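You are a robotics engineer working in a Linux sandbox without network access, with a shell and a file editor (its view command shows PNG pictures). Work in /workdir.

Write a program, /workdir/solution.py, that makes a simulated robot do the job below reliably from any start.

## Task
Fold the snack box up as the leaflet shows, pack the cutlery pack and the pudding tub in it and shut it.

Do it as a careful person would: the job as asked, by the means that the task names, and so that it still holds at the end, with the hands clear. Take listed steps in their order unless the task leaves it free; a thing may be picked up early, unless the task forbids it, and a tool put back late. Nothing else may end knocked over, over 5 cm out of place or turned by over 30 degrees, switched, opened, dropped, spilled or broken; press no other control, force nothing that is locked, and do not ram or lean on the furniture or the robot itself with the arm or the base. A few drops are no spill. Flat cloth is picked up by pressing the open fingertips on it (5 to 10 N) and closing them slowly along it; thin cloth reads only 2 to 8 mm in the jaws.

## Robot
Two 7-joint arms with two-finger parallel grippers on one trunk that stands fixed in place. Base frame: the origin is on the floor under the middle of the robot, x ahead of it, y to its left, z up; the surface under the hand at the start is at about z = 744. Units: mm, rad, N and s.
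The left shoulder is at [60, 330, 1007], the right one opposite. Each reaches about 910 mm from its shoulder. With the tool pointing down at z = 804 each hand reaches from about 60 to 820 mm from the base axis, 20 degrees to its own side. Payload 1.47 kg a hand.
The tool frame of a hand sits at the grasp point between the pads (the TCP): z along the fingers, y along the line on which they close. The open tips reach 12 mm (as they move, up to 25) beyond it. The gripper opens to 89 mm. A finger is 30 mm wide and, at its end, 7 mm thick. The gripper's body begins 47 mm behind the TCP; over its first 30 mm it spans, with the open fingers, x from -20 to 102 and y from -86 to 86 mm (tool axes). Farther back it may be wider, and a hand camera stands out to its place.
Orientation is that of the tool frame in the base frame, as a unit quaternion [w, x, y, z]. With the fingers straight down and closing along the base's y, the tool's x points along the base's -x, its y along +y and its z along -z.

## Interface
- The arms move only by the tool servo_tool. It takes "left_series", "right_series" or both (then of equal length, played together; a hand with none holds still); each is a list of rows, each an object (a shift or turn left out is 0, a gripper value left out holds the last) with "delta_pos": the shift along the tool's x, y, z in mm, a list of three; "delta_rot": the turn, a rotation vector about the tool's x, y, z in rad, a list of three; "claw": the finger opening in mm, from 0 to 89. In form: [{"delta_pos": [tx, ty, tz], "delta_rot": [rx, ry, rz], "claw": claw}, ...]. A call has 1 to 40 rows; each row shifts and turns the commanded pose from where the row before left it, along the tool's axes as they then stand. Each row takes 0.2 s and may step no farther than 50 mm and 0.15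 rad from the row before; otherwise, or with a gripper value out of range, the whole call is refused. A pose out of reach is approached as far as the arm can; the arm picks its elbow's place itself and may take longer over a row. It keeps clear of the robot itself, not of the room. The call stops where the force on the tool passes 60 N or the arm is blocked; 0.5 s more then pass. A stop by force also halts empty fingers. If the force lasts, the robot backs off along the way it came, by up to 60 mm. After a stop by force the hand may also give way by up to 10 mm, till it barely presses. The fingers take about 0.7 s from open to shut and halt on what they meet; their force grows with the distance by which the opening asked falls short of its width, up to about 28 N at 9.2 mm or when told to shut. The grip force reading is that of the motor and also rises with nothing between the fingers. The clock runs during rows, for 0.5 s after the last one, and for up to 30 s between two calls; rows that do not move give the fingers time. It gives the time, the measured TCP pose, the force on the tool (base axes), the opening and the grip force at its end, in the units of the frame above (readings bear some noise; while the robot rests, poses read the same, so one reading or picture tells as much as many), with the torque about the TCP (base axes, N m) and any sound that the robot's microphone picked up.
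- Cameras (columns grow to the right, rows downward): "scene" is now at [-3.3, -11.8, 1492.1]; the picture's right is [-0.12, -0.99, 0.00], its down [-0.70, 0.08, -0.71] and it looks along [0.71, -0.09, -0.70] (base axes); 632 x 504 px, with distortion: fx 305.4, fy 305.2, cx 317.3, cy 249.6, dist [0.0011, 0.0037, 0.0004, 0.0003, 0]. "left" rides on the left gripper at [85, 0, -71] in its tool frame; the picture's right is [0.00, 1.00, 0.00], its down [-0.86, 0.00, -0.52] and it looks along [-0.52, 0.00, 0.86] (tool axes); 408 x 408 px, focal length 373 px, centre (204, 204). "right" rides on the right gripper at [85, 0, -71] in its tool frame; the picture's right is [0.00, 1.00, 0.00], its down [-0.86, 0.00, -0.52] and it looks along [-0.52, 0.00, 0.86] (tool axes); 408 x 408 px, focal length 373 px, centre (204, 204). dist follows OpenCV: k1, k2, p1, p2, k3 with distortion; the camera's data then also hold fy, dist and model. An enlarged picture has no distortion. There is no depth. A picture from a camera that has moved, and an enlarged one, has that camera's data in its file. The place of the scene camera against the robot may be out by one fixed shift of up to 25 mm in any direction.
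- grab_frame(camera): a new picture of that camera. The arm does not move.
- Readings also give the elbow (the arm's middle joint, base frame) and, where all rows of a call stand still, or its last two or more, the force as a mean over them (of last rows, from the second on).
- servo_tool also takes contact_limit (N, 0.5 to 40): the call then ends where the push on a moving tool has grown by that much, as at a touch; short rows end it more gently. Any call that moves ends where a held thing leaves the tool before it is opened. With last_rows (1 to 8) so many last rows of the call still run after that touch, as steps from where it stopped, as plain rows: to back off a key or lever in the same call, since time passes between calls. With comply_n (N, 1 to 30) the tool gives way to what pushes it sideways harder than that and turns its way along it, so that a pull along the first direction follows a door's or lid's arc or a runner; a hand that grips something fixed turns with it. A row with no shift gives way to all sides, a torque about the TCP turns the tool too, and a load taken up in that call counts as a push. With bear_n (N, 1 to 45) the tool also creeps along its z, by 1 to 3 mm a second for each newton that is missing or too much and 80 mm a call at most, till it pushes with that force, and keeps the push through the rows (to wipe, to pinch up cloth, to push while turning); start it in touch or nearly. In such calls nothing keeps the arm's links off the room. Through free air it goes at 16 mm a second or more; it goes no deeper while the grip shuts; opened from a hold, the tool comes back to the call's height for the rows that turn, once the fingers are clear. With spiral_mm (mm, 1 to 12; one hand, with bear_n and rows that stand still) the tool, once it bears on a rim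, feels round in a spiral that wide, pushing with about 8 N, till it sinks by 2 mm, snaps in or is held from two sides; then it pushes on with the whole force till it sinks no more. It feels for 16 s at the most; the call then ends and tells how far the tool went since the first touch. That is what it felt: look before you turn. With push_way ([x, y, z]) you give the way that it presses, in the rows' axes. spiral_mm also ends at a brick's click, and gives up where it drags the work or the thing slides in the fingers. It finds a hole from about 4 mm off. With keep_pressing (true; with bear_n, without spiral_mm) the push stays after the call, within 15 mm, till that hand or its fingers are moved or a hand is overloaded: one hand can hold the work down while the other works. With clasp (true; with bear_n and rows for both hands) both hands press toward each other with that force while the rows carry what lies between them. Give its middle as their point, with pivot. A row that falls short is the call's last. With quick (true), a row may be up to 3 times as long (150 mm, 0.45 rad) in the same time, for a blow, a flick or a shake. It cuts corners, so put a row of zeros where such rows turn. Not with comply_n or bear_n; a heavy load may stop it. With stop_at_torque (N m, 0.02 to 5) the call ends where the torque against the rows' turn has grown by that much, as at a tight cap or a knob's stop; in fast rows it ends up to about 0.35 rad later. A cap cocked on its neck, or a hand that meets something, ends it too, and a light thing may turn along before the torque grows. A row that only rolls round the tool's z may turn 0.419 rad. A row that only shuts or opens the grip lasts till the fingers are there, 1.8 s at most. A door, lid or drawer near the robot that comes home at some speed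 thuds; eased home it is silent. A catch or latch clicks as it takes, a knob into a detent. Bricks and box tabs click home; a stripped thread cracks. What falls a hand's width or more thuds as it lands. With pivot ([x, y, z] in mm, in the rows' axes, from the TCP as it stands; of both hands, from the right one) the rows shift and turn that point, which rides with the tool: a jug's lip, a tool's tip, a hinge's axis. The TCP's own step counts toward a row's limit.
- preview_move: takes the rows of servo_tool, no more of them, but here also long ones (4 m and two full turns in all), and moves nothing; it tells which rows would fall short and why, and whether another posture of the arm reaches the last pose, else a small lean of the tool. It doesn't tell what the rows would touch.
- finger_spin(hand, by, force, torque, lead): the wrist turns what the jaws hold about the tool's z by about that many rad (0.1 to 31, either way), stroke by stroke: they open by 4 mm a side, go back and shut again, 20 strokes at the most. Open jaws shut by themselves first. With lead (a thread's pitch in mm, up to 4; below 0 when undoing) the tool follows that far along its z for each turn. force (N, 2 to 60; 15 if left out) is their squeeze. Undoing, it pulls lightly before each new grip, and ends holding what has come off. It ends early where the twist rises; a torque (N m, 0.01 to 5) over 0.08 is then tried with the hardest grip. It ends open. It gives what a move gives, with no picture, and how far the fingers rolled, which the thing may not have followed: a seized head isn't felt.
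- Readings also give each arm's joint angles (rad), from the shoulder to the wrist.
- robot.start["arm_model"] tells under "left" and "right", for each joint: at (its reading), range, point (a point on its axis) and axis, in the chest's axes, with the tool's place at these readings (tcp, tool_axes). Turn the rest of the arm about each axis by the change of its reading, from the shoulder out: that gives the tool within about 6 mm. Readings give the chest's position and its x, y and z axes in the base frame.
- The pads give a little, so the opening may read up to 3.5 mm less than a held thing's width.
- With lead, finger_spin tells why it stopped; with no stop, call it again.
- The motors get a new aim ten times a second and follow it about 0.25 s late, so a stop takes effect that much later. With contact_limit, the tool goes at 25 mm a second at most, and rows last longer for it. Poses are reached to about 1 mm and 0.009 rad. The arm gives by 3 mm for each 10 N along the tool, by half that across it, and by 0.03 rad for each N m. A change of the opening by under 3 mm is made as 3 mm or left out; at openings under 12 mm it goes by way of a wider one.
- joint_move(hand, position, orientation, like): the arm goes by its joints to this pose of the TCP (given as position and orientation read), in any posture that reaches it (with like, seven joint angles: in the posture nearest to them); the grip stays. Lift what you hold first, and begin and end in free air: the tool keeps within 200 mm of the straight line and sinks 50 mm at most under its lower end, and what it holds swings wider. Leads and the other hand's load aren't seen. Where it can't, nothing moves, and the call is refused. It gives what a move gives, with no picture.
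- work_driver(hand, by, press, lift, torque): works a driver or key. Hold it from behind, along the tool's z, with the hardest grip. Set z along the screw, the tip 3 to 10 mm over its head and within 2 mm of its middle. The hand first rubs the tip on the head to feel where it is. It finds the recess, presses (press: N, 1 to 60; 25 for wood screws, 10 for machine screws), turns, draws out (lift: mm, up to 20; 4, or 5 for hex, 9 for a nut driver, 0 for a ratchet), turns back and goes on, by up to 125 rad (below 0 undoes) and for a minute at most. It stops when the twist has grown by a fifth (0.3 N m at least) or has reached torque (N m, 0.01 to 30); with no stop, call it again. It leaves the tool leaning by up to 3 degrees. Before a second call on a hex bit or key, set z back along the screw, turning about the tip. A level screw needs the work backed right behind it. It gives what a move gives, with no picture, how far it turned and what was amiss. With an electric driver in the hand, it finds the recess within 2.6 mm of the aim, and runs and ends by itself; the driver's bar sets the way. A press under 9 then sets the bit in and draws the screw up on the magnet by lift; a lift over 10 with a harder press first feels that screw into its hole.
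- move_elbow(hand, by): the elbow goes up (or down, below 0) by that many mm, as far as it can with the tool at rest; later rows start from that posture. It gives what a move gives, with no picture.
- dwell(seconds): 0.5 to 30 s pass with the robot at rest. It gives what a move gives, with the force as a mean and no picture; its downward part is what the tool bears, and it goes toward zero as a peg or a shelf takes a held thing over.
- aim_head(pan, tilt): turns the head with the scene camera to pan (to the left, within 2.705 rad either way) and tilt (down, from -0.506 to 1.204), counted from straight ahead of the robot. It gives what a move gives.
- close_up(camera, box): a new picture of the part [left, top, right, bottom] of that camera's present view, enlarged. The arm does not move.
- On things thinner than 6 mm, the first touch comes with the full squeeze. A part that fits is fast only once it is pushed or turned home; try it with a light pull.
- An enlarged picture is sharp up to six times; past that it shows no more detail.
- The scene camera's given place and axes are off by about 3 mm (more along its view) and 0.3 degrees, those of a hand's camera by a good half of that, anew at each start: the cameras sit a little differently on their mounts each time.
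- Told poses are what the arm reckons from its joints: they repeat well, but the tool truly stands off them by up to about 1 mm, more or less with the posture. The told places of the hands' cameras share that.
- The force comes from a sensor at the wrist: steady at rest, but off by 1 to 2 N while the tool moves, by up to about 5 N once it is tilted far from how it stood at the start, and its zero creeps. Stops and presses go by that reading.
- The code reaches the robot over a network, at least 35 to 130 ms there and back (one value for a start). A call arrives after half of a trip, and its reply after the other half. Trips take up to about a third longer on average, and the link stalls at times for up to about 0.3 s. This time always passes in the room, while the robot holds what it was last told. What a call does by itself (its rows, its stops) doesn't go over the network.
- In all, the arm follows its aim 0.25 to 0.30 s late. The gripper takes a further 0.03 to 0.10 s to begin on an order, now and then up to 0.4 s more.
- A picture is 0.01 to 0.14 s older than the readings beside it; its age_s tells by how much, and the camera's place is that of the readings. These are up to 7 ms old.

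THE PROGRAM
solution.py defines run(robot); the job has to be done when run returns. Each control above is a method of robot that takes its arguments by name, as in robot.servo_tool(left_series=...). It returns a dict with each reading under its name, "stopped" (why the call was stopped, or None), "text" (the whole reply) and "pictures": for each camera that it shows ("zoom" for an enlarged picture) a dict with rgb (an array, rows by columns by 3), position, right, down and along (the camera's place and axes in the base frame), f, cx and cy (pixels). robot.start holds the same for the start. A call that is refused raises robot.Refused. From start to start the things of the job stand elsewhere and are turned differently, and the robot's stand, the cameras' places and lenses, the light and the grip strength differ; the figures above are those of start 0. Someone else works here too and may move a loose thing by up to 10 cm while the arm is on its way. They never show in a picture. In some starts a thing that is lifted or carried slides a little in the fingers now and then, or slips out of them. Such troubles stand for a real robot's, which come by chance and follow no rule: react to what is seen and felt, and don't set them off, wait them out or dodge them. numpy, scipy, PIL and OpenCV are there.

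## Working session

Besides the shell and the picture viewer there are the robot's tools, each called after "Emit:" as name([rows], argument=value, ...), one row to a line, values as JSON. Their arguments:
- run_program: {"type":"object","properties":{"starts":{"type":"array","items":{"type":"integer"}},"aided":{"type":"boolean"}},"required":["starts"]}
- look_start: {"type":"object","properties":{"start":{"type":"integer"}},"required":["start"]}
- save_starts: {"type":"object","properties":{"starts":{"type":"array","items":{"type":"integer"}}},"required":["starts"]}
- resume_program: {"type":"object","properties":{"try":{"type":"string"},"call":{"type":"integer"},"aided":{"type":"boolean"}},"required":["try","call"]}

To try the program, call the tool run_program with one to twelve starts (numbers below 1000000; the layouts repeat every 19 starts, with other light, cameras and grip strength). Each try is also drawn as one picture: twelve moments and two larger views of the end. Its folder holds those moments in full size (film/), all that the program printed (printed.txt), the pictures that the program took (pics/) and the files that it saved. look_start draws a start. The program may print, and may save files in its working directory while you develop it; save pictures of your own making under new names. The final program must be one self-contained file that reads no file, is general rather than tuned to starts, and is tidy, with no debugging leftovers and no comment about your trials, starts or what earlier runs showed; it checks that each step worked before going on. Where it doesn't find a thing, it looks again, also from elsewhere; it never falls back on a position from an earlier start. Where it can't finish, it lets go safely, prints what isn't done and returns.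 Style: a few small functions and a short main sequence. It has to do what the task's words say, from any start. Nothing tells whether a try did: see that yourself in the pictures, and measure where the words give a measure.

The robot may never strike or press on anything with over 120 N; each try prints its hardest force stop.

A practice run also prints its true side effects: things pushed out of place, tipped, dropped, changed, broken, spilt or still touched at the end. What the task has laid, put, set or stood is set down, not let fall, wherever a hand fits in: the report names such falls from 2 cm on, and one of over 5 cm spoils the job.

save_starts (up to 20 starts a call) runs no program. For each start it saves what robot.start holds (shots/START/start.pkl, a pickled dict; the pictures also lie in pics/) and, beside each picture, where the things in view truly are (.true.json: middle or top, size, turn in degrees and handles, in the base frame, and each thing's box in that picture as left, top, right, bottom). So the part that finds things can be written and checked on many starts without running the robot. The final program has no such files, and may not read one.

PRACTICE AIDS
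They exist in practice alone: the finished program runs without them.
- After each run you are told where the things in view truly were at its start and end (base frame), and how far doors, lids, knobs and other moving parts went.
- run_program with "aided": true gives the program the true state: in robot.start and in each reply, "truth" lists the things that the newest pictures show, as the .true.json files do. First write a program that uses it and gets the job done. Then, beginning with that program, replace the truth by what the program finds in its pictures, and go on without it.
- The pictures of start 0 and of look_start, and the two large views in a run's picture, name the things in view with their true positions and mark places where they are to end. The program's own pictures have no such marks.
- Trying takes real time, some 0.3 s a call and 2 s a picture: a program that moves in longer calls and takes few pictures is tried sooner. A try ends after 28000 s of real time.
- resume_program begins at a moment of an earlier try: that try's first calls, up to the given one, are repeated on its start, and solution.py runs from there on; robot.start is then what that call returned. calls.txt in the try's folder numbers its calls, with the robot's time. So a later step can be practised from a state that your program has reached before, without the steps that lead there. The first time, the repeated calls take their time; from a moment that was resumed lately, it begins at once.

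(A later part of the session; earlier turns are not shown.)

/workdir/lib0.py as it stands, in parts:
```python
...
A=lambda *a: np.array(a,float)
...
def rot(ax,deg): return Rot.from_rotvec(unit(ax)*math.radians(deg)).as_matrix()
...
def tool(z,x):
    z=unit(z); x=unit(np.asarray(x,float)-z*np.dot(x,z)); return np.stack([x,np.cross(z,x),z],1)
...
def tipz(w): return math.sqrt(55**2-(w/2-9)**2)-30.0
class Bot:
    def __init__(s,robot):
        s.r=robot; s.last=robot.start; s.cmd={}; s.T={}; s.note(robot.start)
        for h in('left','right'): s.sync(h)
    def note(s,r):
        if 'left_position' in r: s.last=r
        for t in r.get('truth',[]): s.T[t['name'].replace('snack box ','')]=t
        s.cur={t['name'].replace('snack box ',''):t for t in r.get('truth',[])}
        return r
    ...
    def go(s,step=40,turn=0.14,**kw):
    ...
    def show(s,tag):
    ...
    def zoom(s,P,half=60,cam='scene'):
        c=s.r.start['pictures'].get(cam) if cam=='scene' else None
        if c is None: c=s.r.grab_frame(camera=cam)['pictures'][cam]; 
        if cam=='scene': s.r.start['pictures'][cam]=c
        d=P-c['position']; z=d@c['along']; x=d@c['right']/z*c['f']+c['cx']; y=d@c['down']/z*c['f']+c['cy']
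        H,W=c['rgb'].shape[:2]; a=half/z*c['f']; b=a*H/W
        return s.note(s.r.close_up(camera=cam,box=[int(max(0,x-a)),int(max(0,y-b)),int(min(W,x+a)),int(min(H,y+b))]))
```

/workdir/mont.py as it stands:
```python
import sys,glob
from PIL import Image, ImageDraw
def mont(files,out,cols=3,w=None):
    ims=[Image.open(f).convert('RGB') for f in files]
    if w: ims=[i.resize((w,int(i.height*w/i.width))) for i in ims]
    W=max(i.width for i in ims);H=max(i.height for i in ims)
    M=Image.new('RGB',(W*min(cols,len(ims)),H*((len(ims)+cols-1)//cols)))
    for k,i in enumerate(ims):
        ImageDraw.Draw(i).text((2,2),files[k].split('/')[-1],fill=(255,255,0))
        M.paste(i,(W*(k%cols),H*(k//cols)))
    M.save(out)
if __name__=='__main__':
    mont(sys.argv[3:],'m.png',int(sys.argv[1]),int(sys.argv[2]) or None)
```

Emit:
run_program(starts=[10], aided=true)

```text
start 10: the program ran to its end; ended at 47 s after 32 calls; force stops 0; side effects: none; picture: runs/004_start10/film.png
truly, at the start (base frame, mm): snack box middle [490.0, -201.0, 739.0], turned -92.0 degrees; cutlery pack middle [656.0, 57.0, 755.0], turned 11.0 degrees; snack box inside top [494.0, -201.0, 740.0], turned -92.0 degrees; pudding tub middle [751.0, 156.0, 764.0], turned -77.0 degrees; snack box right outer wall middle [484.0, -333.0, 739.0], turned to -0.0 degrees (shut 90.0, open 0.0); snack box right back ear middle [572.0, -329.0, 739.0], turned to 0.0 degrees (shut 90.0, open 0.0); snack box right wall top middle [483.0, -366.0, 739.0], turned to -0.0 degrees (shut 90.0, open 0.0); snack box back wall middle [579.0, -205.0, 739.0], turned to -0.0 degrees (shut 90.0, open 0.0); snack box right inner wall middle [481.0, -399.0, 739.0], turned to 0.0 degrees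 (shut 90.0, open 0.0); snack box right front ear middle [397.0, -321.0, 739.0], turned to -0.0 degrees (shut 90.0, open 0.0); snack box right lid wing middle [664.0, -324.0, 739.0], turned to 0.0 degrees (shut 90.0, open 0.0); snack box front wall middle [401.0, -197.0, 739.0], turned to 0.0 degrees (shut 90.0, open 0.0); snack box lid middle [668.0, -209.0, 739.0], turned to 0.0 degrees (shut 90.0, open 0.0); snack box left inner wall middle [498.0, -3.0, 739.0], turned to 0.0 degrees (shut 90.0, open 0.0); snack box left back ear middle [583.0, -80.0, 739.0], turned to 0.0 degrees (shut 90.0, open 0.0); snack box left outer wall middle [496.0, -69.0, 739.0], turned to -0.0 degrees (shut 90.0, open 0.0)
truly, at the end (base frame, mm): snack box middle [472.0, -199.0, 739.0], turned -92.0 degrees; cutlery pack middle [656.0, 57.0, 755.0], turned 11.0 degrees; snack box inside top [476.0, -199.0, 740.0], turned -92.0 degrees; pudding tub middle [751.0, 156.0, 764.0], turned -77.0 degrees; snack box front wall middle [383.0, -195.0, 739.0], turned to 0.0 degrees (shut 90.0, open 0.0); snack box back wall middle [561.0, -203.0, 739.0], turned to -0.0 degrees (shut 90.0, open 0.0); snack box right outer wall middle [466.0, -331.0, 739.0], turned to 0.0 degrees (shut 90.0, open 0.0); snack box left outer wall middle [477.0, -67.0, 739.0], turned to 0.0 degrees (shut 90.0, open 0.0); snack box right front ear middle [379.0, -320.0, 739.0], turned to 0.0 degrees (shut 90.0, open 0.0); snack box left front ear middle [389.0, -71.0, 739.0], turned to 0.0 degrees (shut 90.0, open 0.0); snack box right back ear middle [554.0, -327.0, 739.0], turned to 0.0 degrees (shut 90.0, open 0.0); snack box left back ear middle [565.0, -79.0, 739.0], turned to 0.0 degrees (shut 90.0, open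 0.0); snack box right wall top middle [465.0, -364.0, 739.0], turned to 0.0 degrees (shut 90.0, open 0.0); snack box left wall top middle [479.0, -34.0, 739.0], turned to 0.0 degrees (shut 90.0, open 0.0); snack box lid middle [649.0, -207.0, 739.0], turned to -0.0 degrees (shut 90.0, open 0.0); snack box right inner wall middle [463.0, -397.0, 739.0], turned to 0.0 degrees (shut 90.0, open 0.0)
truly, parts that move: snack box right outer wall turns from 90 (shut) to 0 (open) degrees: -0 at the start, -0 to -0 on the way, 0 at the end; snack box right back ear turns from 90 (shut) to 0 (open) degrees: 0 at the start, 0 to 0 on the way, 0 at the end; snack box right wall top turns from 90 (shut) to 0 (open) degrees: -0 at the start, -0 to -0 on the way, 0 at the end; snack box back wall turns from 90 (shut) to 0 (open) degrees: -0 at the start, -0 to -0 on the way, -0 at the end; snack box right inner wall turns from 90 (shut) to 0 (open) degrees: 0 at the start, 0 to 0 on the way, 0 at the end; snack box right front ear turns from 90 (shut) to 0 (open) degrees: -0 at the start, -0 to -0 on the way, 0 at the end; snack box right lid wing turns from 90 (shut) to 0 (open) degrees: 0 at the start, 0 to 0 on the way, 0 at the end; snack box front wall turns from 90 (shut) to 0 (open) degrees: 0 at the start, 0 to 0 on the way, 0 at the end
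w88.8 | r [ 463.6 -200.1  764.4] e[3.2 0.3 2.9] F[ 3.1 -0.4  6.6] w0.0
     {} [([472.0, -200.0, 739.0], -92.0, 0)]
turn t=44.8 | l [ 400.1  199.8 1049.9] e[ 0.1 -0.2 -0.1] F[-0.1  0.   0.1] w88.8 | r [ 461.7 -201.6  764.2] e[ 1.3 -1.2  2.7] F[-0.2 -3.6  7.4] w0.0
     {} [([472.0, -199.0, 739.0], -92.0, 0)]
up t=46.9 | l [ 400.2  199.9 1049.9] e[ 0.2 -0.1 -0.1] F[0.  0.4 0.3] w88.8 | r [ 460.2 -200.2  794.1] e[-0.2  0.2 -0.4] F[-0.3  0.3  0.1] w0.0
     {} [([472.0, -199.0, 739.0], -92.0, 0)]
.............................................................................................................................................................................................................................................................................................................................................................................................................................................................................................................................................................................................................................................................................................................................................................................................................................................................................................................................................................................................................................................................................................................................................................................................................................................................................................................................................................................................................................................................................................................................................................................................................................................................................................................................................................................................................................................................................................................................................................................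...................................................................................................
```

```bash
cd /workdir; D=$(ls -d runs/* | tail -1); grep -v '^\.\.\.' $D/printed.txt | sed 's/| l [^|]*//'; python3 mont.py 2 0 $D/pics/*zoom.png
```

```text
above t=21.1 | r [ 489.9 -201.3  783.2] e[-0.1 -0.3 -0.8] F[-0.2  0.  -0.2] w0.0
     {} [([490.0, -201.0, 739.0], -92.0, 0)]
STOP stopped in row 22 (right hand): the force on the tool changed by as much as was asked; the commanded pose now lies on the row's line, as far along as the tool got
touch t=26.1 | r [ 490.4 -200.4  764.5] e[0. 0. 0.] F[-0.1  0.   0.3] w0.0
     {} [([490.0, -201.0, 739.0], -92.0, 0)]
t: 26.1
left_position: [400.1, 300.0, 1049.4]
left_orientation: [0.0, 0.0, 1.0, 0.0]
left_wrist_force: [-0.3, -0.1, 0.1]
left_ft_torque: [0.02, -0.04, 0.0]
left_gripper_width: 88.8
left_grasp_force: 0.1
left_joint angles: [0.565, -0.511, -0.374, 2.246, -0.183, 1.381, -2.871]
left_elbow: [-14.9, 400.1, 1286.0]
right_position: [490.4, -200.4, 764.5]
right_orientation: [0.0, 0.001, 1.0, 0.001]
right_wrist_force: [-0.1, 0.0, 0.3]
right_ft_torque: [-0.02, -0.01, -0.01]
right_gripper_width: 0.0
right_grasp_force: 22.5
right_joint angles: [2.18, -0.969, -1.831, 2.225, -1.187, 1.031, -2.066]
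right_elbow: [244.0, -505.0, 1162.0]
right joints allow a turn about the tool's z of: [5.76, -1.047]
chest position: [0.0, 0.0, 1007.0]
chest axes: [[1.0, 0.0, 0.0], [0.0, 1.0, 0.0], [0.0, 0.0, 1.0]]
head pan, tilt: [-0.134, 0.888]
stopped in row 22 (right hand): the force on the tool changed by as much as was asked; the commanded pose now lies on the row's line, as far along as the tool got
dz 0 t=27.0 | r [ 490.4 -200.3  764.5] e[0.  0.1 0. ] F[-0.3 -0.3  0.3] w0.0
     {} [([490.0, -201.0, 739.0], -92.0, 0)]
dz -1 t=27.9 | r [ 490.5 -200.3  764.4] e[0.1 0.1 0.9] F[-0.8 -0.4  2.5] w0.0
     {} [([490.0, -201.0, 739.0], -92.0, 0)]
dz -2 t=28.7 | r [ 490.5 -200.3  764.3] e[0.1 0.1 1.8] F[-1.6 -1.4  5.3] w0.0
     {} [([490.0, -201.0, 739.0], -92.0, 0)]
dz -3 t=29.6 | r [ 490.5 -200.3  764.3] e[0.1 0.1 2.8] F[-2.5 -1.9  7.4] w0.0
     {} [([490.0, -201.0, 739.0], -92.0, 0)]
dz -3 t=30.5 | r [ 490.5 -200.3  764.3] e[0.1 0.1 2.8] F[-2.1 -1.7  7.4] w0.0
     {} [([490.0, -201.0, 739.0], -92.0, 0)]
dz -3 t=31.4 | r [ 490.5 -200.3  764.3] e[0.1 0.1 2.8] F[-2.5 -1.7  7.5] w0.0
     {} [([490.0, -201.0, 739.0], -92.0, 0)]
dz -4 t=32.3 | r [ 490.5 -200.3  764.2] e[0.1 0.1 3.7] F[-3.5 -2.5  9.6] w0.0
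     {} [([490.0, -201.0, 739.0], -92.0, 0)]
dz -2 t=33.2 | r [ 490.5 -200.3  764.3] e[0.1 0.1 1.8] F[-1.7 -1.1  5.5] w0.0
     {} [([490.0, -201.0, 739.0], -92.0, 0)]
dz 0 t=34.0 | r [ 490.5 -200.3  764.4] e[ 0.1  0.1 -0.1] F[-0.1 -0.2  0.2] w0.0
     {} [([490.0, -201.0, 739.0], -92.0, 0)]
dz 2 t=34.9 | r [ 490.3 -200.7  766.8] e[-0.1 -0.3  0.3] F[0.1 0.  0.2] w0.0
     {} [([490.0, -201.0, 739.0], -92.0, 0)]
dz t=35.8 | r [ 490.7 -200.6  764.3] e[ 0.3 -0.2  2.8] F[-2.1 -1.8  6.9] w0.0
     {} [([490.0, -201.0, 739.0], -92.0, 0)]
other t=37.1 | r [ 490.7 -200.6  764.3] e[ 0.3 -0.2  2.8] F[-2.3 -0.9  7. ] w0.0
     {} [([490.0, -201.0, 739.0], -92.0, 0)]
dwell t=40.7 | r [ 490.7 -200.6  764.3] e[ 0.3 -0.2  2.8] F[-2.  -1.3  6.8] w0.0
     {} [([490.0, -201.0, 739.0], -92.0, 0)]
drag t=42.6 | r [ 463.6 -200.1  764.4] e[3.2 0.3 2.9] F[ 3.1 -0.4  6.6] w0.0
     {} [([472.0, -200.0, 739.0], -92.0, 0)]
turn t=44.8 | r [ 461.7 -201.6  764.2] e[ 1.3 -1.2  2.7] F[-0.2 -3.6  7.4] w0.0
     {} [([472.0, -199.0, 739.0], -92.0, 0)]
up t=46.9 | r [ 460.2 -200.2  794.1] e[-0.2  0.2 -0.4] F[-0.3  0.3  0.1] w0.0
     {} [([472.0, -199.0, 739.0], -92.0, 0)]
```

View /workdir/m.png

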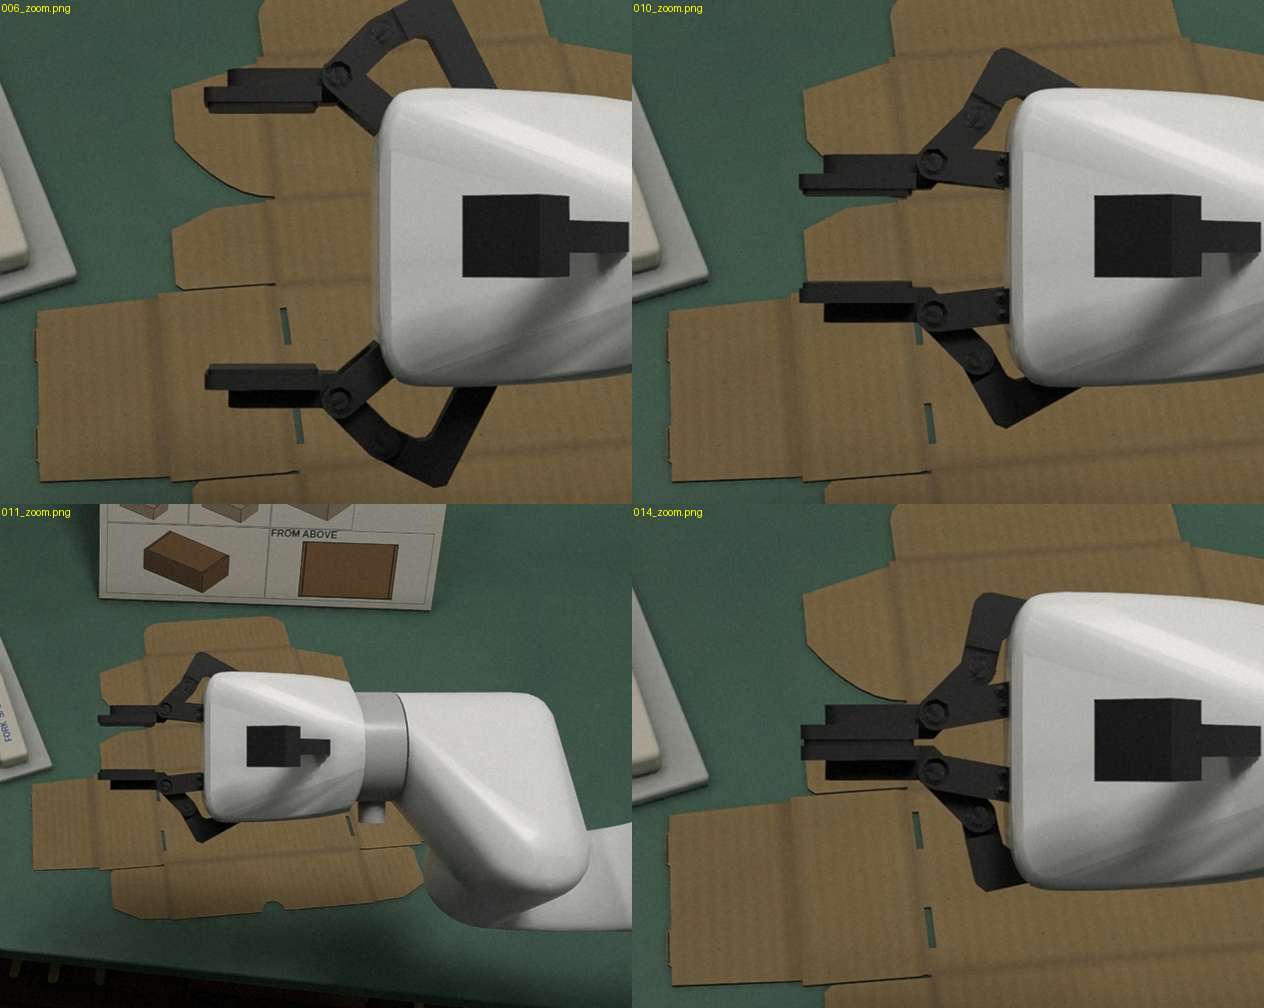

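```bash
cd /workdir; cat >> lib0.py <<'E'
    def frame(s):
        K={'front wall':(0,-58.5),'back wall':(0,58.5),'left outer wall':(-100.85,0),'right outer wall':(100.85,0)}
        a=[(0,0)];w=[s.cur['snack box']['centre'][:2]]
        for n,k in K.items():
            if n in s.cur: a.append(k); w.append(s.cur[n]['pivot'][:2])
        for sd,g in(('left',-1),('right',1)):
            if abs(s.cur.get(sd+' outer wall',{'now':9})['now'])<2:
                for n,u in((' wall top',162.85),(' inner wall',167.7)):
                    if sd+n in s.cur: a.append((g*u,0)); w.append(s.cur[sd+n]['pivot'][:2])
        a=np.array(a)@[1,1j]; w=np.array(w)@[1,1j]
        e=np.sum((w-w.mean())*np.conj(a-a.mean())); e/=abs(e); o=w.mean()-e*a.mean()
        s.O=A(o.real,o.imag,s.z0); s.B=rot(Z,math.degrees(np.angle(e)))
        return s.O.round(1),round(math.degrees(np.angle(e)),2)
    def at(s,p,R,w,pt=None):
        R=s.B@R; pt=A(0,0,tipz(w)) if pt is None else pt
        return (s.O+s.B@A(*p)-R@pt,R,w)
E
sed -i 's/-30.0$/-29.8/' lib0.py
cat lib0.py - > solution.py <<'E'
def run(robot):
    b=Bot(robot); b.z0=738.4
    print(b.frame())
    D=tool(-Z,-Y)
    for w,d,R,dv in((89,2,D,(0,-20)),(89,6,D,(0,20)),(89,4,D,(-20,0)),(30,4,D,(-20,0)),(0,4,D,(20,0)),(0,10,D,(0,-10))):
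        b.go(right=b.at((0,0,15),R,w))
        b.go(right=b.at((0,0,1.6-d),R,w),step=3); b.show('press')
        b.go(right=b.at((*dv,1.6-d),R,w),step=2); b.show('drag')
        b.go(right=b.at((*dv,15),R,w)); print(w,d,dv,b.frame())
    H=rot(Y,-25)@tool(-Z,-X)
    b.go(right=b.at((40,-100,150),tool(-Z,X),89))
    b.go(left=b.at((-80,0,100),H,0,A(13,0,24)))
    b.go(left=b.at((-80,0,10),H,0,A(13,0,24)))
    b.go(left=b.at((-80,0,-10),H,0,A(13,0,24)),step=1,contact_limit=3); b.show('ltouch')
    p,R=b.cmd['left']; b.go(left=(p-8*Z,R)); b.show('lpress')
    R=rot(X,3)@tool(-Z,X)
    pt=A(0,44.4,tipz(88.8))
    b.go(right=b.at((40,-128,10),R,89,pt))
    b.go(right=b.at((40,-128,-5),R,89,pt),step=1,contact_limit=2); b.show('rtouch')
    z=(b.cmd['right'][0]+b.cmd['right'][1]@pt)[2]-b.z0; print('z',z)
    for v,h in((-128,-.5),(-122,-.5),(-120,-.5),(-119,-.5),(-118,-.5),(-118,1),(-118,3),(-118,6),(-117.5,10),(-116,15),(-112,22),(-105,25)):
        b.go(right=b.at((40,v,z+h),R,89,pt),step=2); b.show(f'v{v} h{h}')
    b.zoom(b.O,200)
    for v,h in((-90,25),(-110,25),(-60,30),(-100,30),(-45,35),(-100,35),(-30,30),(-90,40)):
        b.go(right=b.at((40,v,z+h),R,89,pt),step=5); b.show(f'v{v} h{h}')
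    b.zoom(b.O,200)
E
cat > pr.sh <<'E'
D=$(ls -d runs/* | tail -1); echo $D; cat $D/printed.txt | cut -c1-${W:-260}; ls $D/pics/*zoom.png >/dev/null 2>&1 && python3 mont.py ${1:-3} ${2:-0} $D/pics/*zoom.png
E
```

```text
(no output)
```

Emit:
run_program(starts=[10], aided=true)

```text
start 10: the program crashed; ended at 44 s after 25 calls; force stops 0; side effects: none; picture: runs/005_start10/film.png
truly, at the start (base frame, mm): snack box middle [490.0, -201.0, 739.0], turned -92.0 degrees; cutlery pack middle [656.0, 57.0, 755.0], turned 11.0 degrees; snack box inside top [494.0, -201.0, 740.0], turned -92.0 degrees; pudding tub middle [751.0, 156.0, 764.0], turned -77.0 degrees; snack box right outer wall middle [484.0, -333.0, 739.0], turned to -0.0 degrees (shut 90.0, open 0.0); snack box right back ear middle [572.0, -329.0, 739.0], turned to 0.0 degrees (shut 90.0, open 0.0); snack box right wall top middle [483.0, -366.0, 739.0], turned to -0.0 degrees (shut 90.0, open 0.0); snack box back wall middle [579.0, -205.0, 739.0], turned to -0.0 degrees (shut 90.0, open 0.0); snack box right inner wall middle [481.0, -399.0, 739.0], turned to 0.0 degrees (shut 90.0, open 0.0); snack box right front ear middle [397.0, -321.0, 739.0], turned to -0.0 degrees (shut 90.0, open 0.0); snack box right lid wing middle [664.0, -324.0, 739.0], turned to 0.0 degrees (shut 90.0, open 0.0); snack box front wall middle [401.0, -197.0, 739.0], turned to 0.0 degrees (shut 90.0, open 0.0); snack box lid middle [668.0, -209.0, 739.0], turned to 0.0 degrees (shut 90.0, open 0.0); snack box left inner wall middle [498.0, -3.0, 739.0], turned to 0.0 degrees (shut 90.0, open 0.0); snack box left back ear middle [583.0, -80.0, 739.0], turned to 0.0 degrees (shut 90.0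, open 0.0); snack box left outer wall middle [496.0, -69.0, 739.0], turned to -0.0 degrees (shut 90.0, open 0.0)
truly, at the end (base frame, mm): snack box middle [492.0, -185.0, 739.0], turned -93.0 degrees; cutlery pack middle [656.0, 57.0, 755.0], turned 11.0 degrees; snack box inside top [496.0, -186.0, 740.0], turned -93.0 degrees; pudding tub middle [751.0, 156.0, 764.0], turned -77.0 degrees; snack box front wall middle [403.0, -181.0, 739.0], turned to 0.0 degrees (shut 90.0, open 0.0); snack box right front ear middle [398.0, -305.0, 739.0], turned to 0.0 degrees (shut 90.0, open 0.0); snack box right outer wall middle [486.0, -317.0, 739.0], turned to -0.0 degrees (shut 90.0, open 0.0); snack box right wall top middle [484.0, -351.0, 739.0], turned to 0.0 degrees (shut 90.0, open 0.0); snack box left front ear middle [410.0, -57.0, 739.0], turned to 0.0 degrees (shut 90.0, open 0.0); snack box back wall middle [582.0, -190.0, 739.0], turned to -0.0 degrees (shut 90.0, open 0.0); snack box right inner wall middle [482.0, -383.0, 739.0], turned to -0.0 degrees (shut 90.0, open 0.0); snack box left outer wall middle [499.0, -54.0, 739.0], turned to 0.0 degrees (shut 90.0, open 0.0); snack box left wall top middle [500.0, -20.0, 739.0], turned to 0.0 degrees (shut 90.0, open 0.0); snack box left back ear middle [586.0, -66.0, 739.0], turned to 0.0 degrees (shut 90.0, open 0.0); snack box left inner wall middle [502.0, 12.0, 739.0], turned to -0.0 degrees (shut 90.0, open 0.0); snack box lid middle [670.0, -194.0, 739.0], turned to -0.0 degrees (shut 90.0, open 0.0)
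truly, parts that move: snack box right outer wall turns from 90 (shut) to 0 (open) degrees: -0 at the start, -0 to -0 on the way, -0 at the end; snack box right back ear turns from 90 (shut) to 0 (open) degrees: 0 at the start, 0 to 0 on the way, 0 at the end; snack box right wall top turns from 90 (shut) to 0 (open) degrees: -0 at the start, -0 to -0 on the way, 0 at the end; snack box back wall turns from 90 (shut) to 0 (open) degrees: -0 at the start, -0 to -0 on the way, -0 at the end; snack box right inner wall turns from 90 (shut) to 0 (open) degrees: 0 at the start, 0 to 0 on the way, -0 at the end; snack box right front ear turns from 90 (shut) to 0 (open) degrees: -0 at the start, -0 to -0 on the way, 0 at the end; snack box right lid wing turns from 90 (shut) to 0 (open) degrees: 0 at the start, 0 to 0 on the way, 0 at the end; snack box front wall turns from 90 (shut) to 0 (open) degrees: 0 at the start, 0 to 0 on the way, 0 at the end
F[-2.8 -2.2  9.1] w0.0
     {} [([495.0, -175.0, 739.0], -93.0, 0)]
drag t=33.8 | l [ 384.2   74.  1064.6] e[-0.1  0.1  0. ] F[-0.3 -0.2  0. ] w88.8 | r [ 494.5 -192.4  764.5] e[1.2 2.9 4. ] F[-1.3  2.7  8.2] w0.0
     {} [([495.0, -186.0, 739.0], -93.0, 0)]
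0 4 (20, 0) (array([ 495.2, -185.9,  738.4]), -92.82)
press t=37.8 | l [ 383.8   74.  1064.8] e[-0.5  0.1  0.2] F[-0.1  0.   0. ] w88.8 | r [ 495.4 -186.3  764. ] e[ 0.2 -0.4  9.5] F[-8.4 -5.6 22.9] w0.0
     {} [([495.0, -186.0, 739.0], -93.0, 0)]
drag t=39.5 | l [ 384.2   74.  1064.6] e[-0.1  0.1  0. ] F[-0.1 -0.1  0.2] w88.8 | r [ 494.2 -186.   764.3] e[ 9.  -0.6  9.8] F[ 8.3 -2.5 16.9] w0.0
     {} [([495.0, -186.0, 739.0], -93.0, 0)]
0 10 (0, -10) (array([ 492.1, -185.4,  738.4]), -92.79)
SHORT t=43.5 | l [ 384.3   74.  1064.6] e[0.  0.1 0. ] F[0.2 0.1 0.4] w88.8 | r [ 403.9 -215.   882.7] e[ 13.6   5.5 -17.9] F[0.  0.2 0.3] w88.8
     {} [([492.0, -185.0, 739.0], -93.0, 0)]
t: 43.5
left_position: [384.3, 74.0, 1064.6]
left_orientation: [0.0, 0.0, 1.0, 0.0]
left_wrist_force: [0.2, 0.1, 0.4]
left_ft_torque: [-0.01, 0.02, -0.01]
left_gripper_width: 88.8
left_grasp_force: 0.1
left_joint angles: [0.759, -0.223, -0.079, 1.995, -0.019, 1.37, -2.457]
left_elbow: [53.0, 343.0, 1303.8]
right_position: [403.9, -215.0, 882.7]
right_orientation: [0.001, -0.598, 0.802, 0.002]
right_wrist_force: [0.0, 0.2, 0.3]
right_ft_torque: [-0.03, 0.0, 0.0]
right_gripper_width: 88.8
right_grasp_force: 0.0
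right_joint angles: [2.201, -2.023, -1.012, 2.403, -1.492, 2.267, -3.063]
right_elbow: [258.0, -526.0, 903.9]
right hand out of reach, approached as far as the arm can: row 11 (row 11: joint 2, 7 at its end (1 is at the shoulder); short by 10.0 mm and 0.105 rad)
right joints allow a turn about the tool's z of: [6.109, 0.0]
chest position: [0.0, 0.0, 1007.0]
chest axes: [[1.0, 0.0, 0.0], [0.0, 1.0, 0.0], [0.0, 0.0, 1.0]]
head pan, tilt: [-0.134, 0.888]
Traceback (most recent call last):
  File "solution.py", line 95, in run
    b.go(right=b.at((40,-100,150),tool(-Z,X),89))
    ~~~~^^^^^^^^^^^^^^^^^^^^^^^^^^^^^^^^^^^^^^^^^
  File "solution.py", line 51, in go
    s.show('SHORT'); print(r['text']); raise RuntimeError('short')
                                       ^^^^^^^^^^^^^^^^^^^^^^^^^^^
RuntimeError: short
```

```bash
cd /workdir; sh pr.sh | sed 's/| l [^|]*//'
```

```text
runs/005_start10
(array([ 489.7, -200.8,  738.4]), -92.42)
press t=4.0 | r [ 489.9 -201.1  752.2] e[ 0.2 -0.3  2. ] F[-2.6 -1.3  7.4] w89.2
     {} [([490.0, -201.0, 739.0], -92.0, 0)]
drag t=6.6 | r [ 472.3 -200.   752.3] e[ 2.5 -0.1  2.1] F[ 2.2 -0.3  5.2] w88.8
     {} [([475.0, -200.0, 739.0], -93.0, 0)]
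89 2 (0, -20) (array([ 475.3, -199.6,  738.4]), -92.49)
press t=10.5 | r [ 475.7 -199.4  752. ] e[0.4 0.2 5.8] F[-5.7 -3.8 15.5] w89.2
     {} [([475.0, -200.0, 739.0], -93.0, 0)]
drag t=13.2 | r [ 493.4 -198.9  750.1] e[-1.9  1.5  3.9] F[-6.  -0.1 11.3] w91.2
     {} [([490.0, -199.0, 739.0], -93.0, 0)]
STOP stopped in row 1 (right hand): the held thing left the tool; the commanded pose is now the measured one
89 6 (0, 20) (array([ 490.6, -199.2,  738.4]), -92.63)
press t=16.9 | r [ 490.2 -198.8  751.9] e[-0.4  0.4  3.7] F[-3.4 -2.8 10.7] w89.2
     {} [([491.0, -199.0, 739.0], -93.0, 0)]
drag t=19.8 | r [ 493.3 -181.1  751.7] e[ 1.8 -1.9  3.5] F[ 0.1 -4.5  8.7] w89.6
     {} [([493.0, -187.0, 739.0], -93.0, 0)]
89 4 (-20, 0) (array([ 492.7, -186.4,  738.4]), -93.18)
press t=24.0 | r [ 492.6 -186.9  764.9] e[-0.1 -0.5  4. ] F[-3.6 -2.3 10.4] w30.4
     {} [([493.0, -186.0, 739.0], -93.0, 0)]
drag t=26.7 | r [ 495.  -167.7  765. ] e[ 1.2 -1.2  4.1] F[-1.1 -4.1  9.1] w30.8
     {} [([495.0, -175.0, 739.0], -93.0, 0)]
30 4 (-20, 0) (array([ 494.4, -175.3,  738.4]), -93.26)
press t=30.9 | r [ 494.1 -175.4  764.5] e[-0.3 -0.1  4. ] F[-2.8 -2.2  9.1] w0.0
     {} [([495.0, -175.0, 739.0], -93.0, 0)]
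drag t=33.8 | r [ 494.5 -192.4  764.5] e[1.2 2.9 4. ] F[-1.3  2.7  8.2] w0.0
     {} [([495.0, -186.0, 739.0], -93.0, 0)]
0 4 (20, 0) (array([ 495.2, -185.9,  738.4]), -92.82)
press t=37.8 | r [ 495.4 -186.3  764. ] e[ 0.2 -0.4  9.5] F[-8.4 -5.6 22.9] w0.0
     {} [([495.0, -186.0, 739.0], -93.0, 0)]
drag t=39.5 | r [ 494.2 -186.   764.3] e[ 9.  -0.6  9.8] F[ 8.3 -2.5 16.9] w0.0
     {} [([495.0, -186.0, 739.0], -93.0, 0)]
0 10 (0, -10) (array([ 492.1, -185.4,  738.4]), -92.79)
SHORT t=43.5 | r [ 403.9 -215.   882.7] e[ 13.6   5.5 -17.9] F[0.  0.2 0.3] w88.8
     {} [([492.0, -185.0, 739.0], -93.0, 0)]
t: 43.5
left_position: [384.3, 74.0, 1064.6]
left_orientation: [0.0, 0.0, 1.0, 0.0]
left_wrist_force: [0.2, 0.1, 0.4]
left_ft_torque: [-0.01, 0.02, -0.01]
left_gripper_width: 88.8
left_grasp_force: 0.1
left_joint angles: [0.759, -0.223, -0.079, 1.995, -0.019, 1.37, -2.457]
left_elbow: [53.0, 343.0, 1303.8]
right_position: [403.9, -215.0, 882.7]
right_orientation: [0.001, -0.598, 0.802, 0.002]
right_wrist_force: [0.0, 0.2, 0.3]
right_ft_torque: [-0.03, 0.0, 0.0]
right_gripper_width: 88.8
right_grasp_force: 0.0
right_joint angles: [2.201, -2.023, -1.012, 2.403, -1.492, 2.267, -3.063]
right_elbow: [258.0, -526.0, 903.9]
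right hand out of reach, approached as far as the arm can: row 11 (row 11: joint 2, 7 at its end (1 is at the shoulder); short by 10.0 mm and 0.105 rad)
right joints allow a turn about the tool's z of: [6.109, 0.0]
chest position: [0.0, 0.0, 1007.0]
chest axes: [[1.0, 0.0, 0.0], [0.0, 1.0, 0.0], [0.0, 0.0, 1.0]]
head pan, tilt: [-0.134, 0.888]
Traceback (most recent call last):
  File "solution.py", line 95, in run
    b.go(right=b.at((40,-100,150),tool(-Z,X),89))
    ~~~~^^^^^^^^^^^^^^^^^^^^^^^^^^^^^^^^^^^^^^^^^
  File "solution.py", line 51, in go
    s.show('SHORT'); print(r['text']); raise RuntimeError('short')
                                       ^^^^^^^^^^^^^^^^^^^^^^^^^^^
RuntimeError: short
```

View /workdir/m.png

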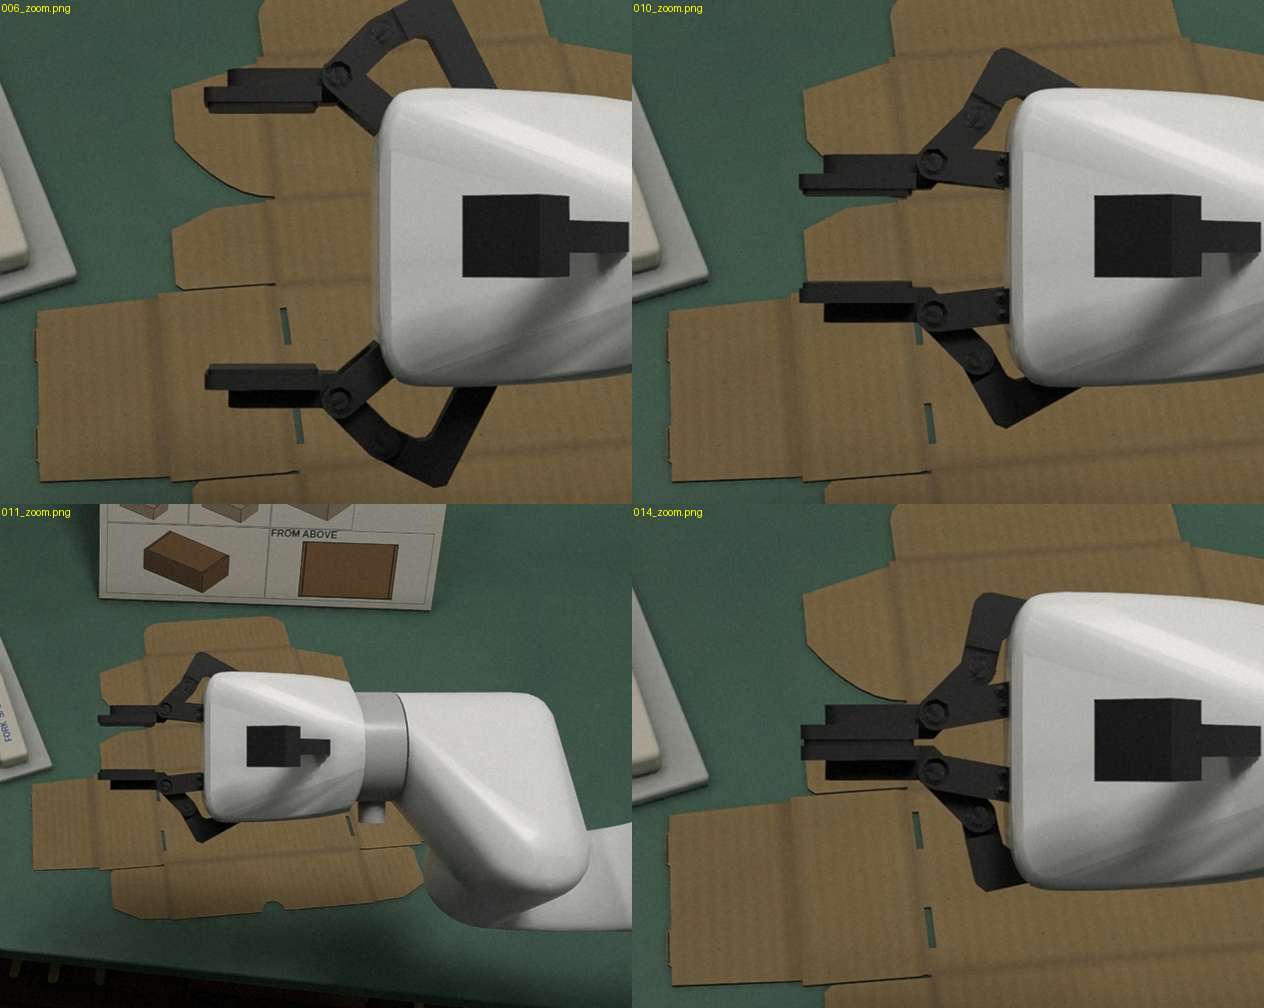

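```bash
cd /workdir; python3 - <<'E'
s=open('lib0.py').read()
old=s[s.index("            n=1\n"):s.index("        N=len(")]
new='''            n=1; ends={}
            for h,g in goal.items():
                p,R=s.cmd[h]; a,c=split(R,h),split(g[1],h); ends[h]=(a,c)
                n=max(n,math.ceil(np.linalg.norm(g[0]-p)/step),math.ceil(max(Rot.from_matrix(join(a+(c-a)*t).T@join(a+(c-a)*(t+.1))).magnitude() for t in(0,.45,.9))*10/turn))
            for h,g in goal.items():
                p,R=s.cmd[h]; dp=(g[0]-p)/n; a,c=ends[h]
                for i in range(n):
                    R2=join(a+(c-a)*(i+1)/n)
                    row={'delta_pos':(R.T@dp).tolist(),'delta_rot':Rot.from_matrix(R.T@R2).as_rotvec().tolist()}
                    if len(g)>2: row['claw']=g[2]
                    rows[h].append(row); R=R2
                s.cmd[h]=(g[0],g[1])
'''
s=s.replace(old,new).replace("class Bot:",'''def split(R,h):
    ax=np.cross(-Z,R[:,2]); n=np.linalg.norm(ax)
    sw=ax/n*math.atan2(n,-R[2,2]) if n>1e-9 else 0*ax
    x=Rot.from_rotvec(-sw).apply(R[:,0]); mid=math.radians(45 if h=='right' else -50)
    return A(sw[0],sw[1],(math.atan2(x[1],x[0])-mid+math.pi)%(2*math.pi)-math.pi+mid)
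def join(a): return Rot.from_rotvec([a[0],a[1],0]).as_matrix()@tool(-Z,(math.cos(a[2]),math.sin(a[2]),0))
class Bot:''')
open('lib0.py','w').write(s)
t=open('solution.py').read(); t=t[t.index('def run'):]
t=t[:t.index("    for w,d,R,dv")]+t[t.index("    H=rot"):]
open('solution.py','w').write(s+t)
E
sed -i 's/^D=/rm -f m.png; D=/' pr.sh
```

```text
(no output)
```

Emit:
run_program(starts=[10], aided=true)

```text
start 10: the program ran to its end; ended at 60 s after 29 calls; force stops 0; side effects: snack box is still touched; picture: runs/006_start10/film.png
truly, at the start (base frame, mm): snack box middle [490.0, -201.0, 739.0], turned -92.0 degrees; cutlery pack middle [656.0, 57.0, 755.0], turned 11.0 degrees; snack box inside top [494.0, -201.0, 740.0], turned -92.0 degrees; pudding tub middle [751.0, 156.0, 764.0], turned -77.0 degrees; snack box right outer wall middle [484.0, -333.0, 739.0], turned to -0.0 degrees (shut 90.0, open 0.0); snack box right back ear middle [572.0, -329.0, 739.0], turned to 0.0 degrees (shut 90.0, open 0.0); snack box right wall top middle [483.0, -366.0, 739.0], turned to -0.0 degrees (shut 90.0, open 0.0); snack box back wall middle [579.0, -205.0, 739.0], turned to -0.0 degrees (shut 90.0, open 0.0); snack box right inner wall middle [481.0, -399.0, 739.0], turned to 0.0 degrees (shut 90.0, open 0.0); snack box right front ear middle [397.0, -321.0, 739.0], turned to -0.0 degrees (shut 90.0, open 0.0); snack box right lid wing middle [664.0, -324.0, 739.0], turned to 0.0 degrees (shut 90.0, open 0.0); snack box front wall middle [401.0, -197.0, 739.0], turned to 0.0 degrees (shut 90.0, open 0.0); snack box lid middle [668.0, -209.0, 739.0], turned to 0.0 degrees (shut 90.0, open 0.0); snack box left inner wall middle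 [498.0, -3.0, 739.0], turned to 0.0 degrees (shut 90.0, open 0.0); snack box left back ear middle [583.0, -80.0, 739.0], turned to 0.0 degrees (shut 90.0, open 0.0); snack box left outer wall middle [496.0, -69.0, 739.0], turned to -0.0 degrees (shut 90.0, open 0.0)
truly, at the end (base frame, mm): snack box middle [492.0, -201.0, 739.0], turned -92.0 degrees; cutlery pack middle [656.0, 57.0, 755.0], turned 11.0 degrees; snack box inside top [496.0, -201.0, 740.0], turned -92.0 degrees; pudding tub middle [751.0, 156.0, 764.0], turned -77.0 degrees; snack box left outer wall middle [497.0, -69.0, 739.0], turned to -0.0 degrees (shut 90.0, open 0.0); snack box front wall middle [403.0, -198.0, 740.0], turned to 0.8 degrees (shut 90.0, open 0.0); snack box left wall top middle [498.0, -36.0, 739.0], turned to 0.0 degrees (shut 90.0, open 0.0); snack box left front ear middle [409.0, -74.0, 740.0], turned to 0.0 degrees (shut 90.0, open 0.0); snack box left back ear middle [584.0, -80.0, 739.0], turned to 0.0 degrees (shut 90.0, open 0.0); snack box right front ear middle [399.0, -322.0, 740.0], turned to 0.0 degrees (shut 90.0, open 0.0); snack box right outer wall middle [487.0, -333.0, 739.0], turned to -0.0 degrees (shut 90.0, open 0.0); snack box back wall middle [581.0, -205.0, 739.0], turned to -0.0 degrees (shut 90.0, open 0.0); snack box left inner wall middle [499.0, -3.0, 739.0], turned to 0.0 degrees (shut 90.0, open 0.0); snack box right wall top middle [486.0, -366.0, 739.0], turned to -0.0 degrees (shut 90.0, open 0.0); snack box right inner wall middle [484.0, -399.0, 739.0], turned to 0.0 degrees (shut 90.0, open 0.0); snack box left lid wing middle [675.0, -92.0, 739.0], turned to 0.0 degrees (shut 90.0, open 0.0)
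truly, parts that move: snack box right outer wall turns from 90 (shut) to 0 (open) degrees: -0 at the start, -0 to -0 on the way, -0 at the end; snack box right back ear turns from 90 (shut) to 0 (open) degrees: 0 at the start, 0 to 0 on the way, 0 at the end; snack box right wall top turns from 90 (shut) to 0 (open) degrees: -0 at the start, -0 to -0 on the way, -0 at the end; snack box back wall turns from 90 (shut) to 0 (open) degrees: -0 at the start, -0 to -0 on the way, -0 at the end; snack box right inner wall turns from 90 (shut) to 0 (open) degrees: 0 at the start, 0 to 0 on the way, 0 at the end; snack box right front ear turns from 90 (shut) to 0 (open) degrees: -0 at the start, -0 to -0 on the way, 0 at the end; snack box right lid wing turns from 90 (shut) to 0 (open) degrees: 0 at the start, 0 to 0 on the way, 0 at the end; snack box front wall turns from 90 (shut) to 0 (open) degrees: 0 at the start, 0 to 0.9 on the way, 0.8 at the end
0.0 | r [ 414.8 -238.3  762.3] e[ 0.5 -0.7 -0.9] F[-0.4  0.   0.2] w88.8
     {'front wall': 0.9} [([492.0, -201.0, 739.0], -92.0, 0)]
v-116 h15 t=35.4 | l [ 493.6 -123.3  767.9] e[ 0.8 -0.3  7.8] F[-0.2  1.  -0.2] w0.0 | r [ 416.4 -238.5  768. ] e[ 0.6 -0.8 -0.2] F[-0.1  0.1  0. ] w88.8
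     {'front wall': 0.9} [([492.0, -201.0, 739.0], -92.0, 0)]
v-112 h22 t=37.1 | l [ 493.6 -123.3  767.9] e[ 0.8 -0.3  7.8] F[-0.7  1.   0. ] w0.0 | r [ 420.8 -238.3  774.8] e[ 1.  -0.4 -0.4] F[-0.3  0.1  0. ] w88.8
     {'front wall': 0.9} [([492.0, -201.0, 739.0], -92.0, 0)]
v-105 h25 t=38.5 | l [ 493.6 -123.3  767.9] e[ 0.8 -0.3  7.8] F[-0.5  0.6  0.2] w0.0 | r [ 427.4 -238.6  777.8] e[ 0.6 -0.4 -0.4] F[-0.3  0.1 -0.1] w88.8
     {'front wall': 0.9} [([492.0, -201.0, 739.0], -92.0, 0)]
v-90 h25 t=40.0 | l [ 493.6 -123.3  767.9] e[ 0.8 -0.3  7.8] F[-0.4  0.9  0.2] w0.0 | r [ 442.6 -239.1  777.7] e[ 0.8 -0.3 -0.5] F[-0.2 -0.1  0.2] w88.8
     {'front wall': 0.9} [([492.0, -201.0, 739.0], -92.0, 0)]
v-110 h25 t=41.5 | l [ 493.6 -123.3  767.9] e[ 0.8 -0.3  7.8] F[-0.3  1.  -0.1] w0.0 | r [ 422.7 -239.   777.9] e[ 0.9 -1.  -0.3] F[-0.2  0.1  0.1] w88.8
     {'front wall': 0.9} [([492.0, -201.0, 739.0], -92.0, 0)]
v-60 h30 t=44.4 | l [ 493.6 -123.2  767.9] e[ 0.8 -0.2  7.8] F[-0.7  1.1  0.4] w0.0 | r [ 473.  -240.9  782.5] e[ 1.2 -0.8 -0.7] F[0.3 0.  0. ] w88.8
     {'front wall': 0.9} [([492.0, -201.0, 739.0], -92.0, 0)]
v-100 h30 t=46.9 | l [ 493.6 -123.3  767.9] e[ 0.8 -0.3  7.8] F[-0.4  0.9  0.3] w0.0 | r [ 432.9 -238.7  782. ] e[ 1.1 -0.3 -1.2] F[ 0.   0.3 -0.1] w88.8
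     {'front wall': 0.9} [([492.0, -201.0, 739.0], -92.0, 0)]
v-45 h35 t=50.0 | l [ 493.6 -123.2  767.9] e[ 0.8 -0.2  7.8] F[-0.4  0.8 -0.2] w0.0 | r [ 488.3 -241.8  787.1] e[ 1.6 -1.1 -1.1] F[-0.2  0.3 -0.1] w88.8
     {'front wall': 0.9} [([492.0, -201.0, 739.0], -92.0, 0)]
v-100 h35 t=53.0 | l [ 493.6 -123.3  767.9] e[ 0.8 -0.3  7.8] F[-0.4  0.4 -0.3] w0.0 | r [ 432.8 -238.7  787.3] e[ 1.  -0.3 -0.9] F[-0.6  0.2 -0.4] w88.8
     {'front wall': 0.8} [([492.0, -201.0, 739.0], -92.0, 0)]
v-30 h30 t=56.7 | l [ 493.6 -123.2  767.9] e[ 0.8 -0.2  7.8] F[-0.5  0.8 -0.3] w0.0 | r [ 503.1 -242.   781.8] e[ 1.4 -0.7 -1.4] F[-0.4  0.   0.1] w88.8
     {'front wall': 0.8} [([492.0, -201.0, 739.0], -92.0, 0)]
v-90 h40 t=60.0 | l [ 493.6 -123.2  767.9] e[ 0.8 -0.2  7.8] F[-0.3  0.8 -0.2] w0.0 | r [ 441.7 -239.   791.4] e[-0.1 -0.2 -1.8] F[0.1 0.  0. ] w88.8
     {'front wall': 0.8} [([492.0, -201.0, 739.0], -92.0, 0)]
```

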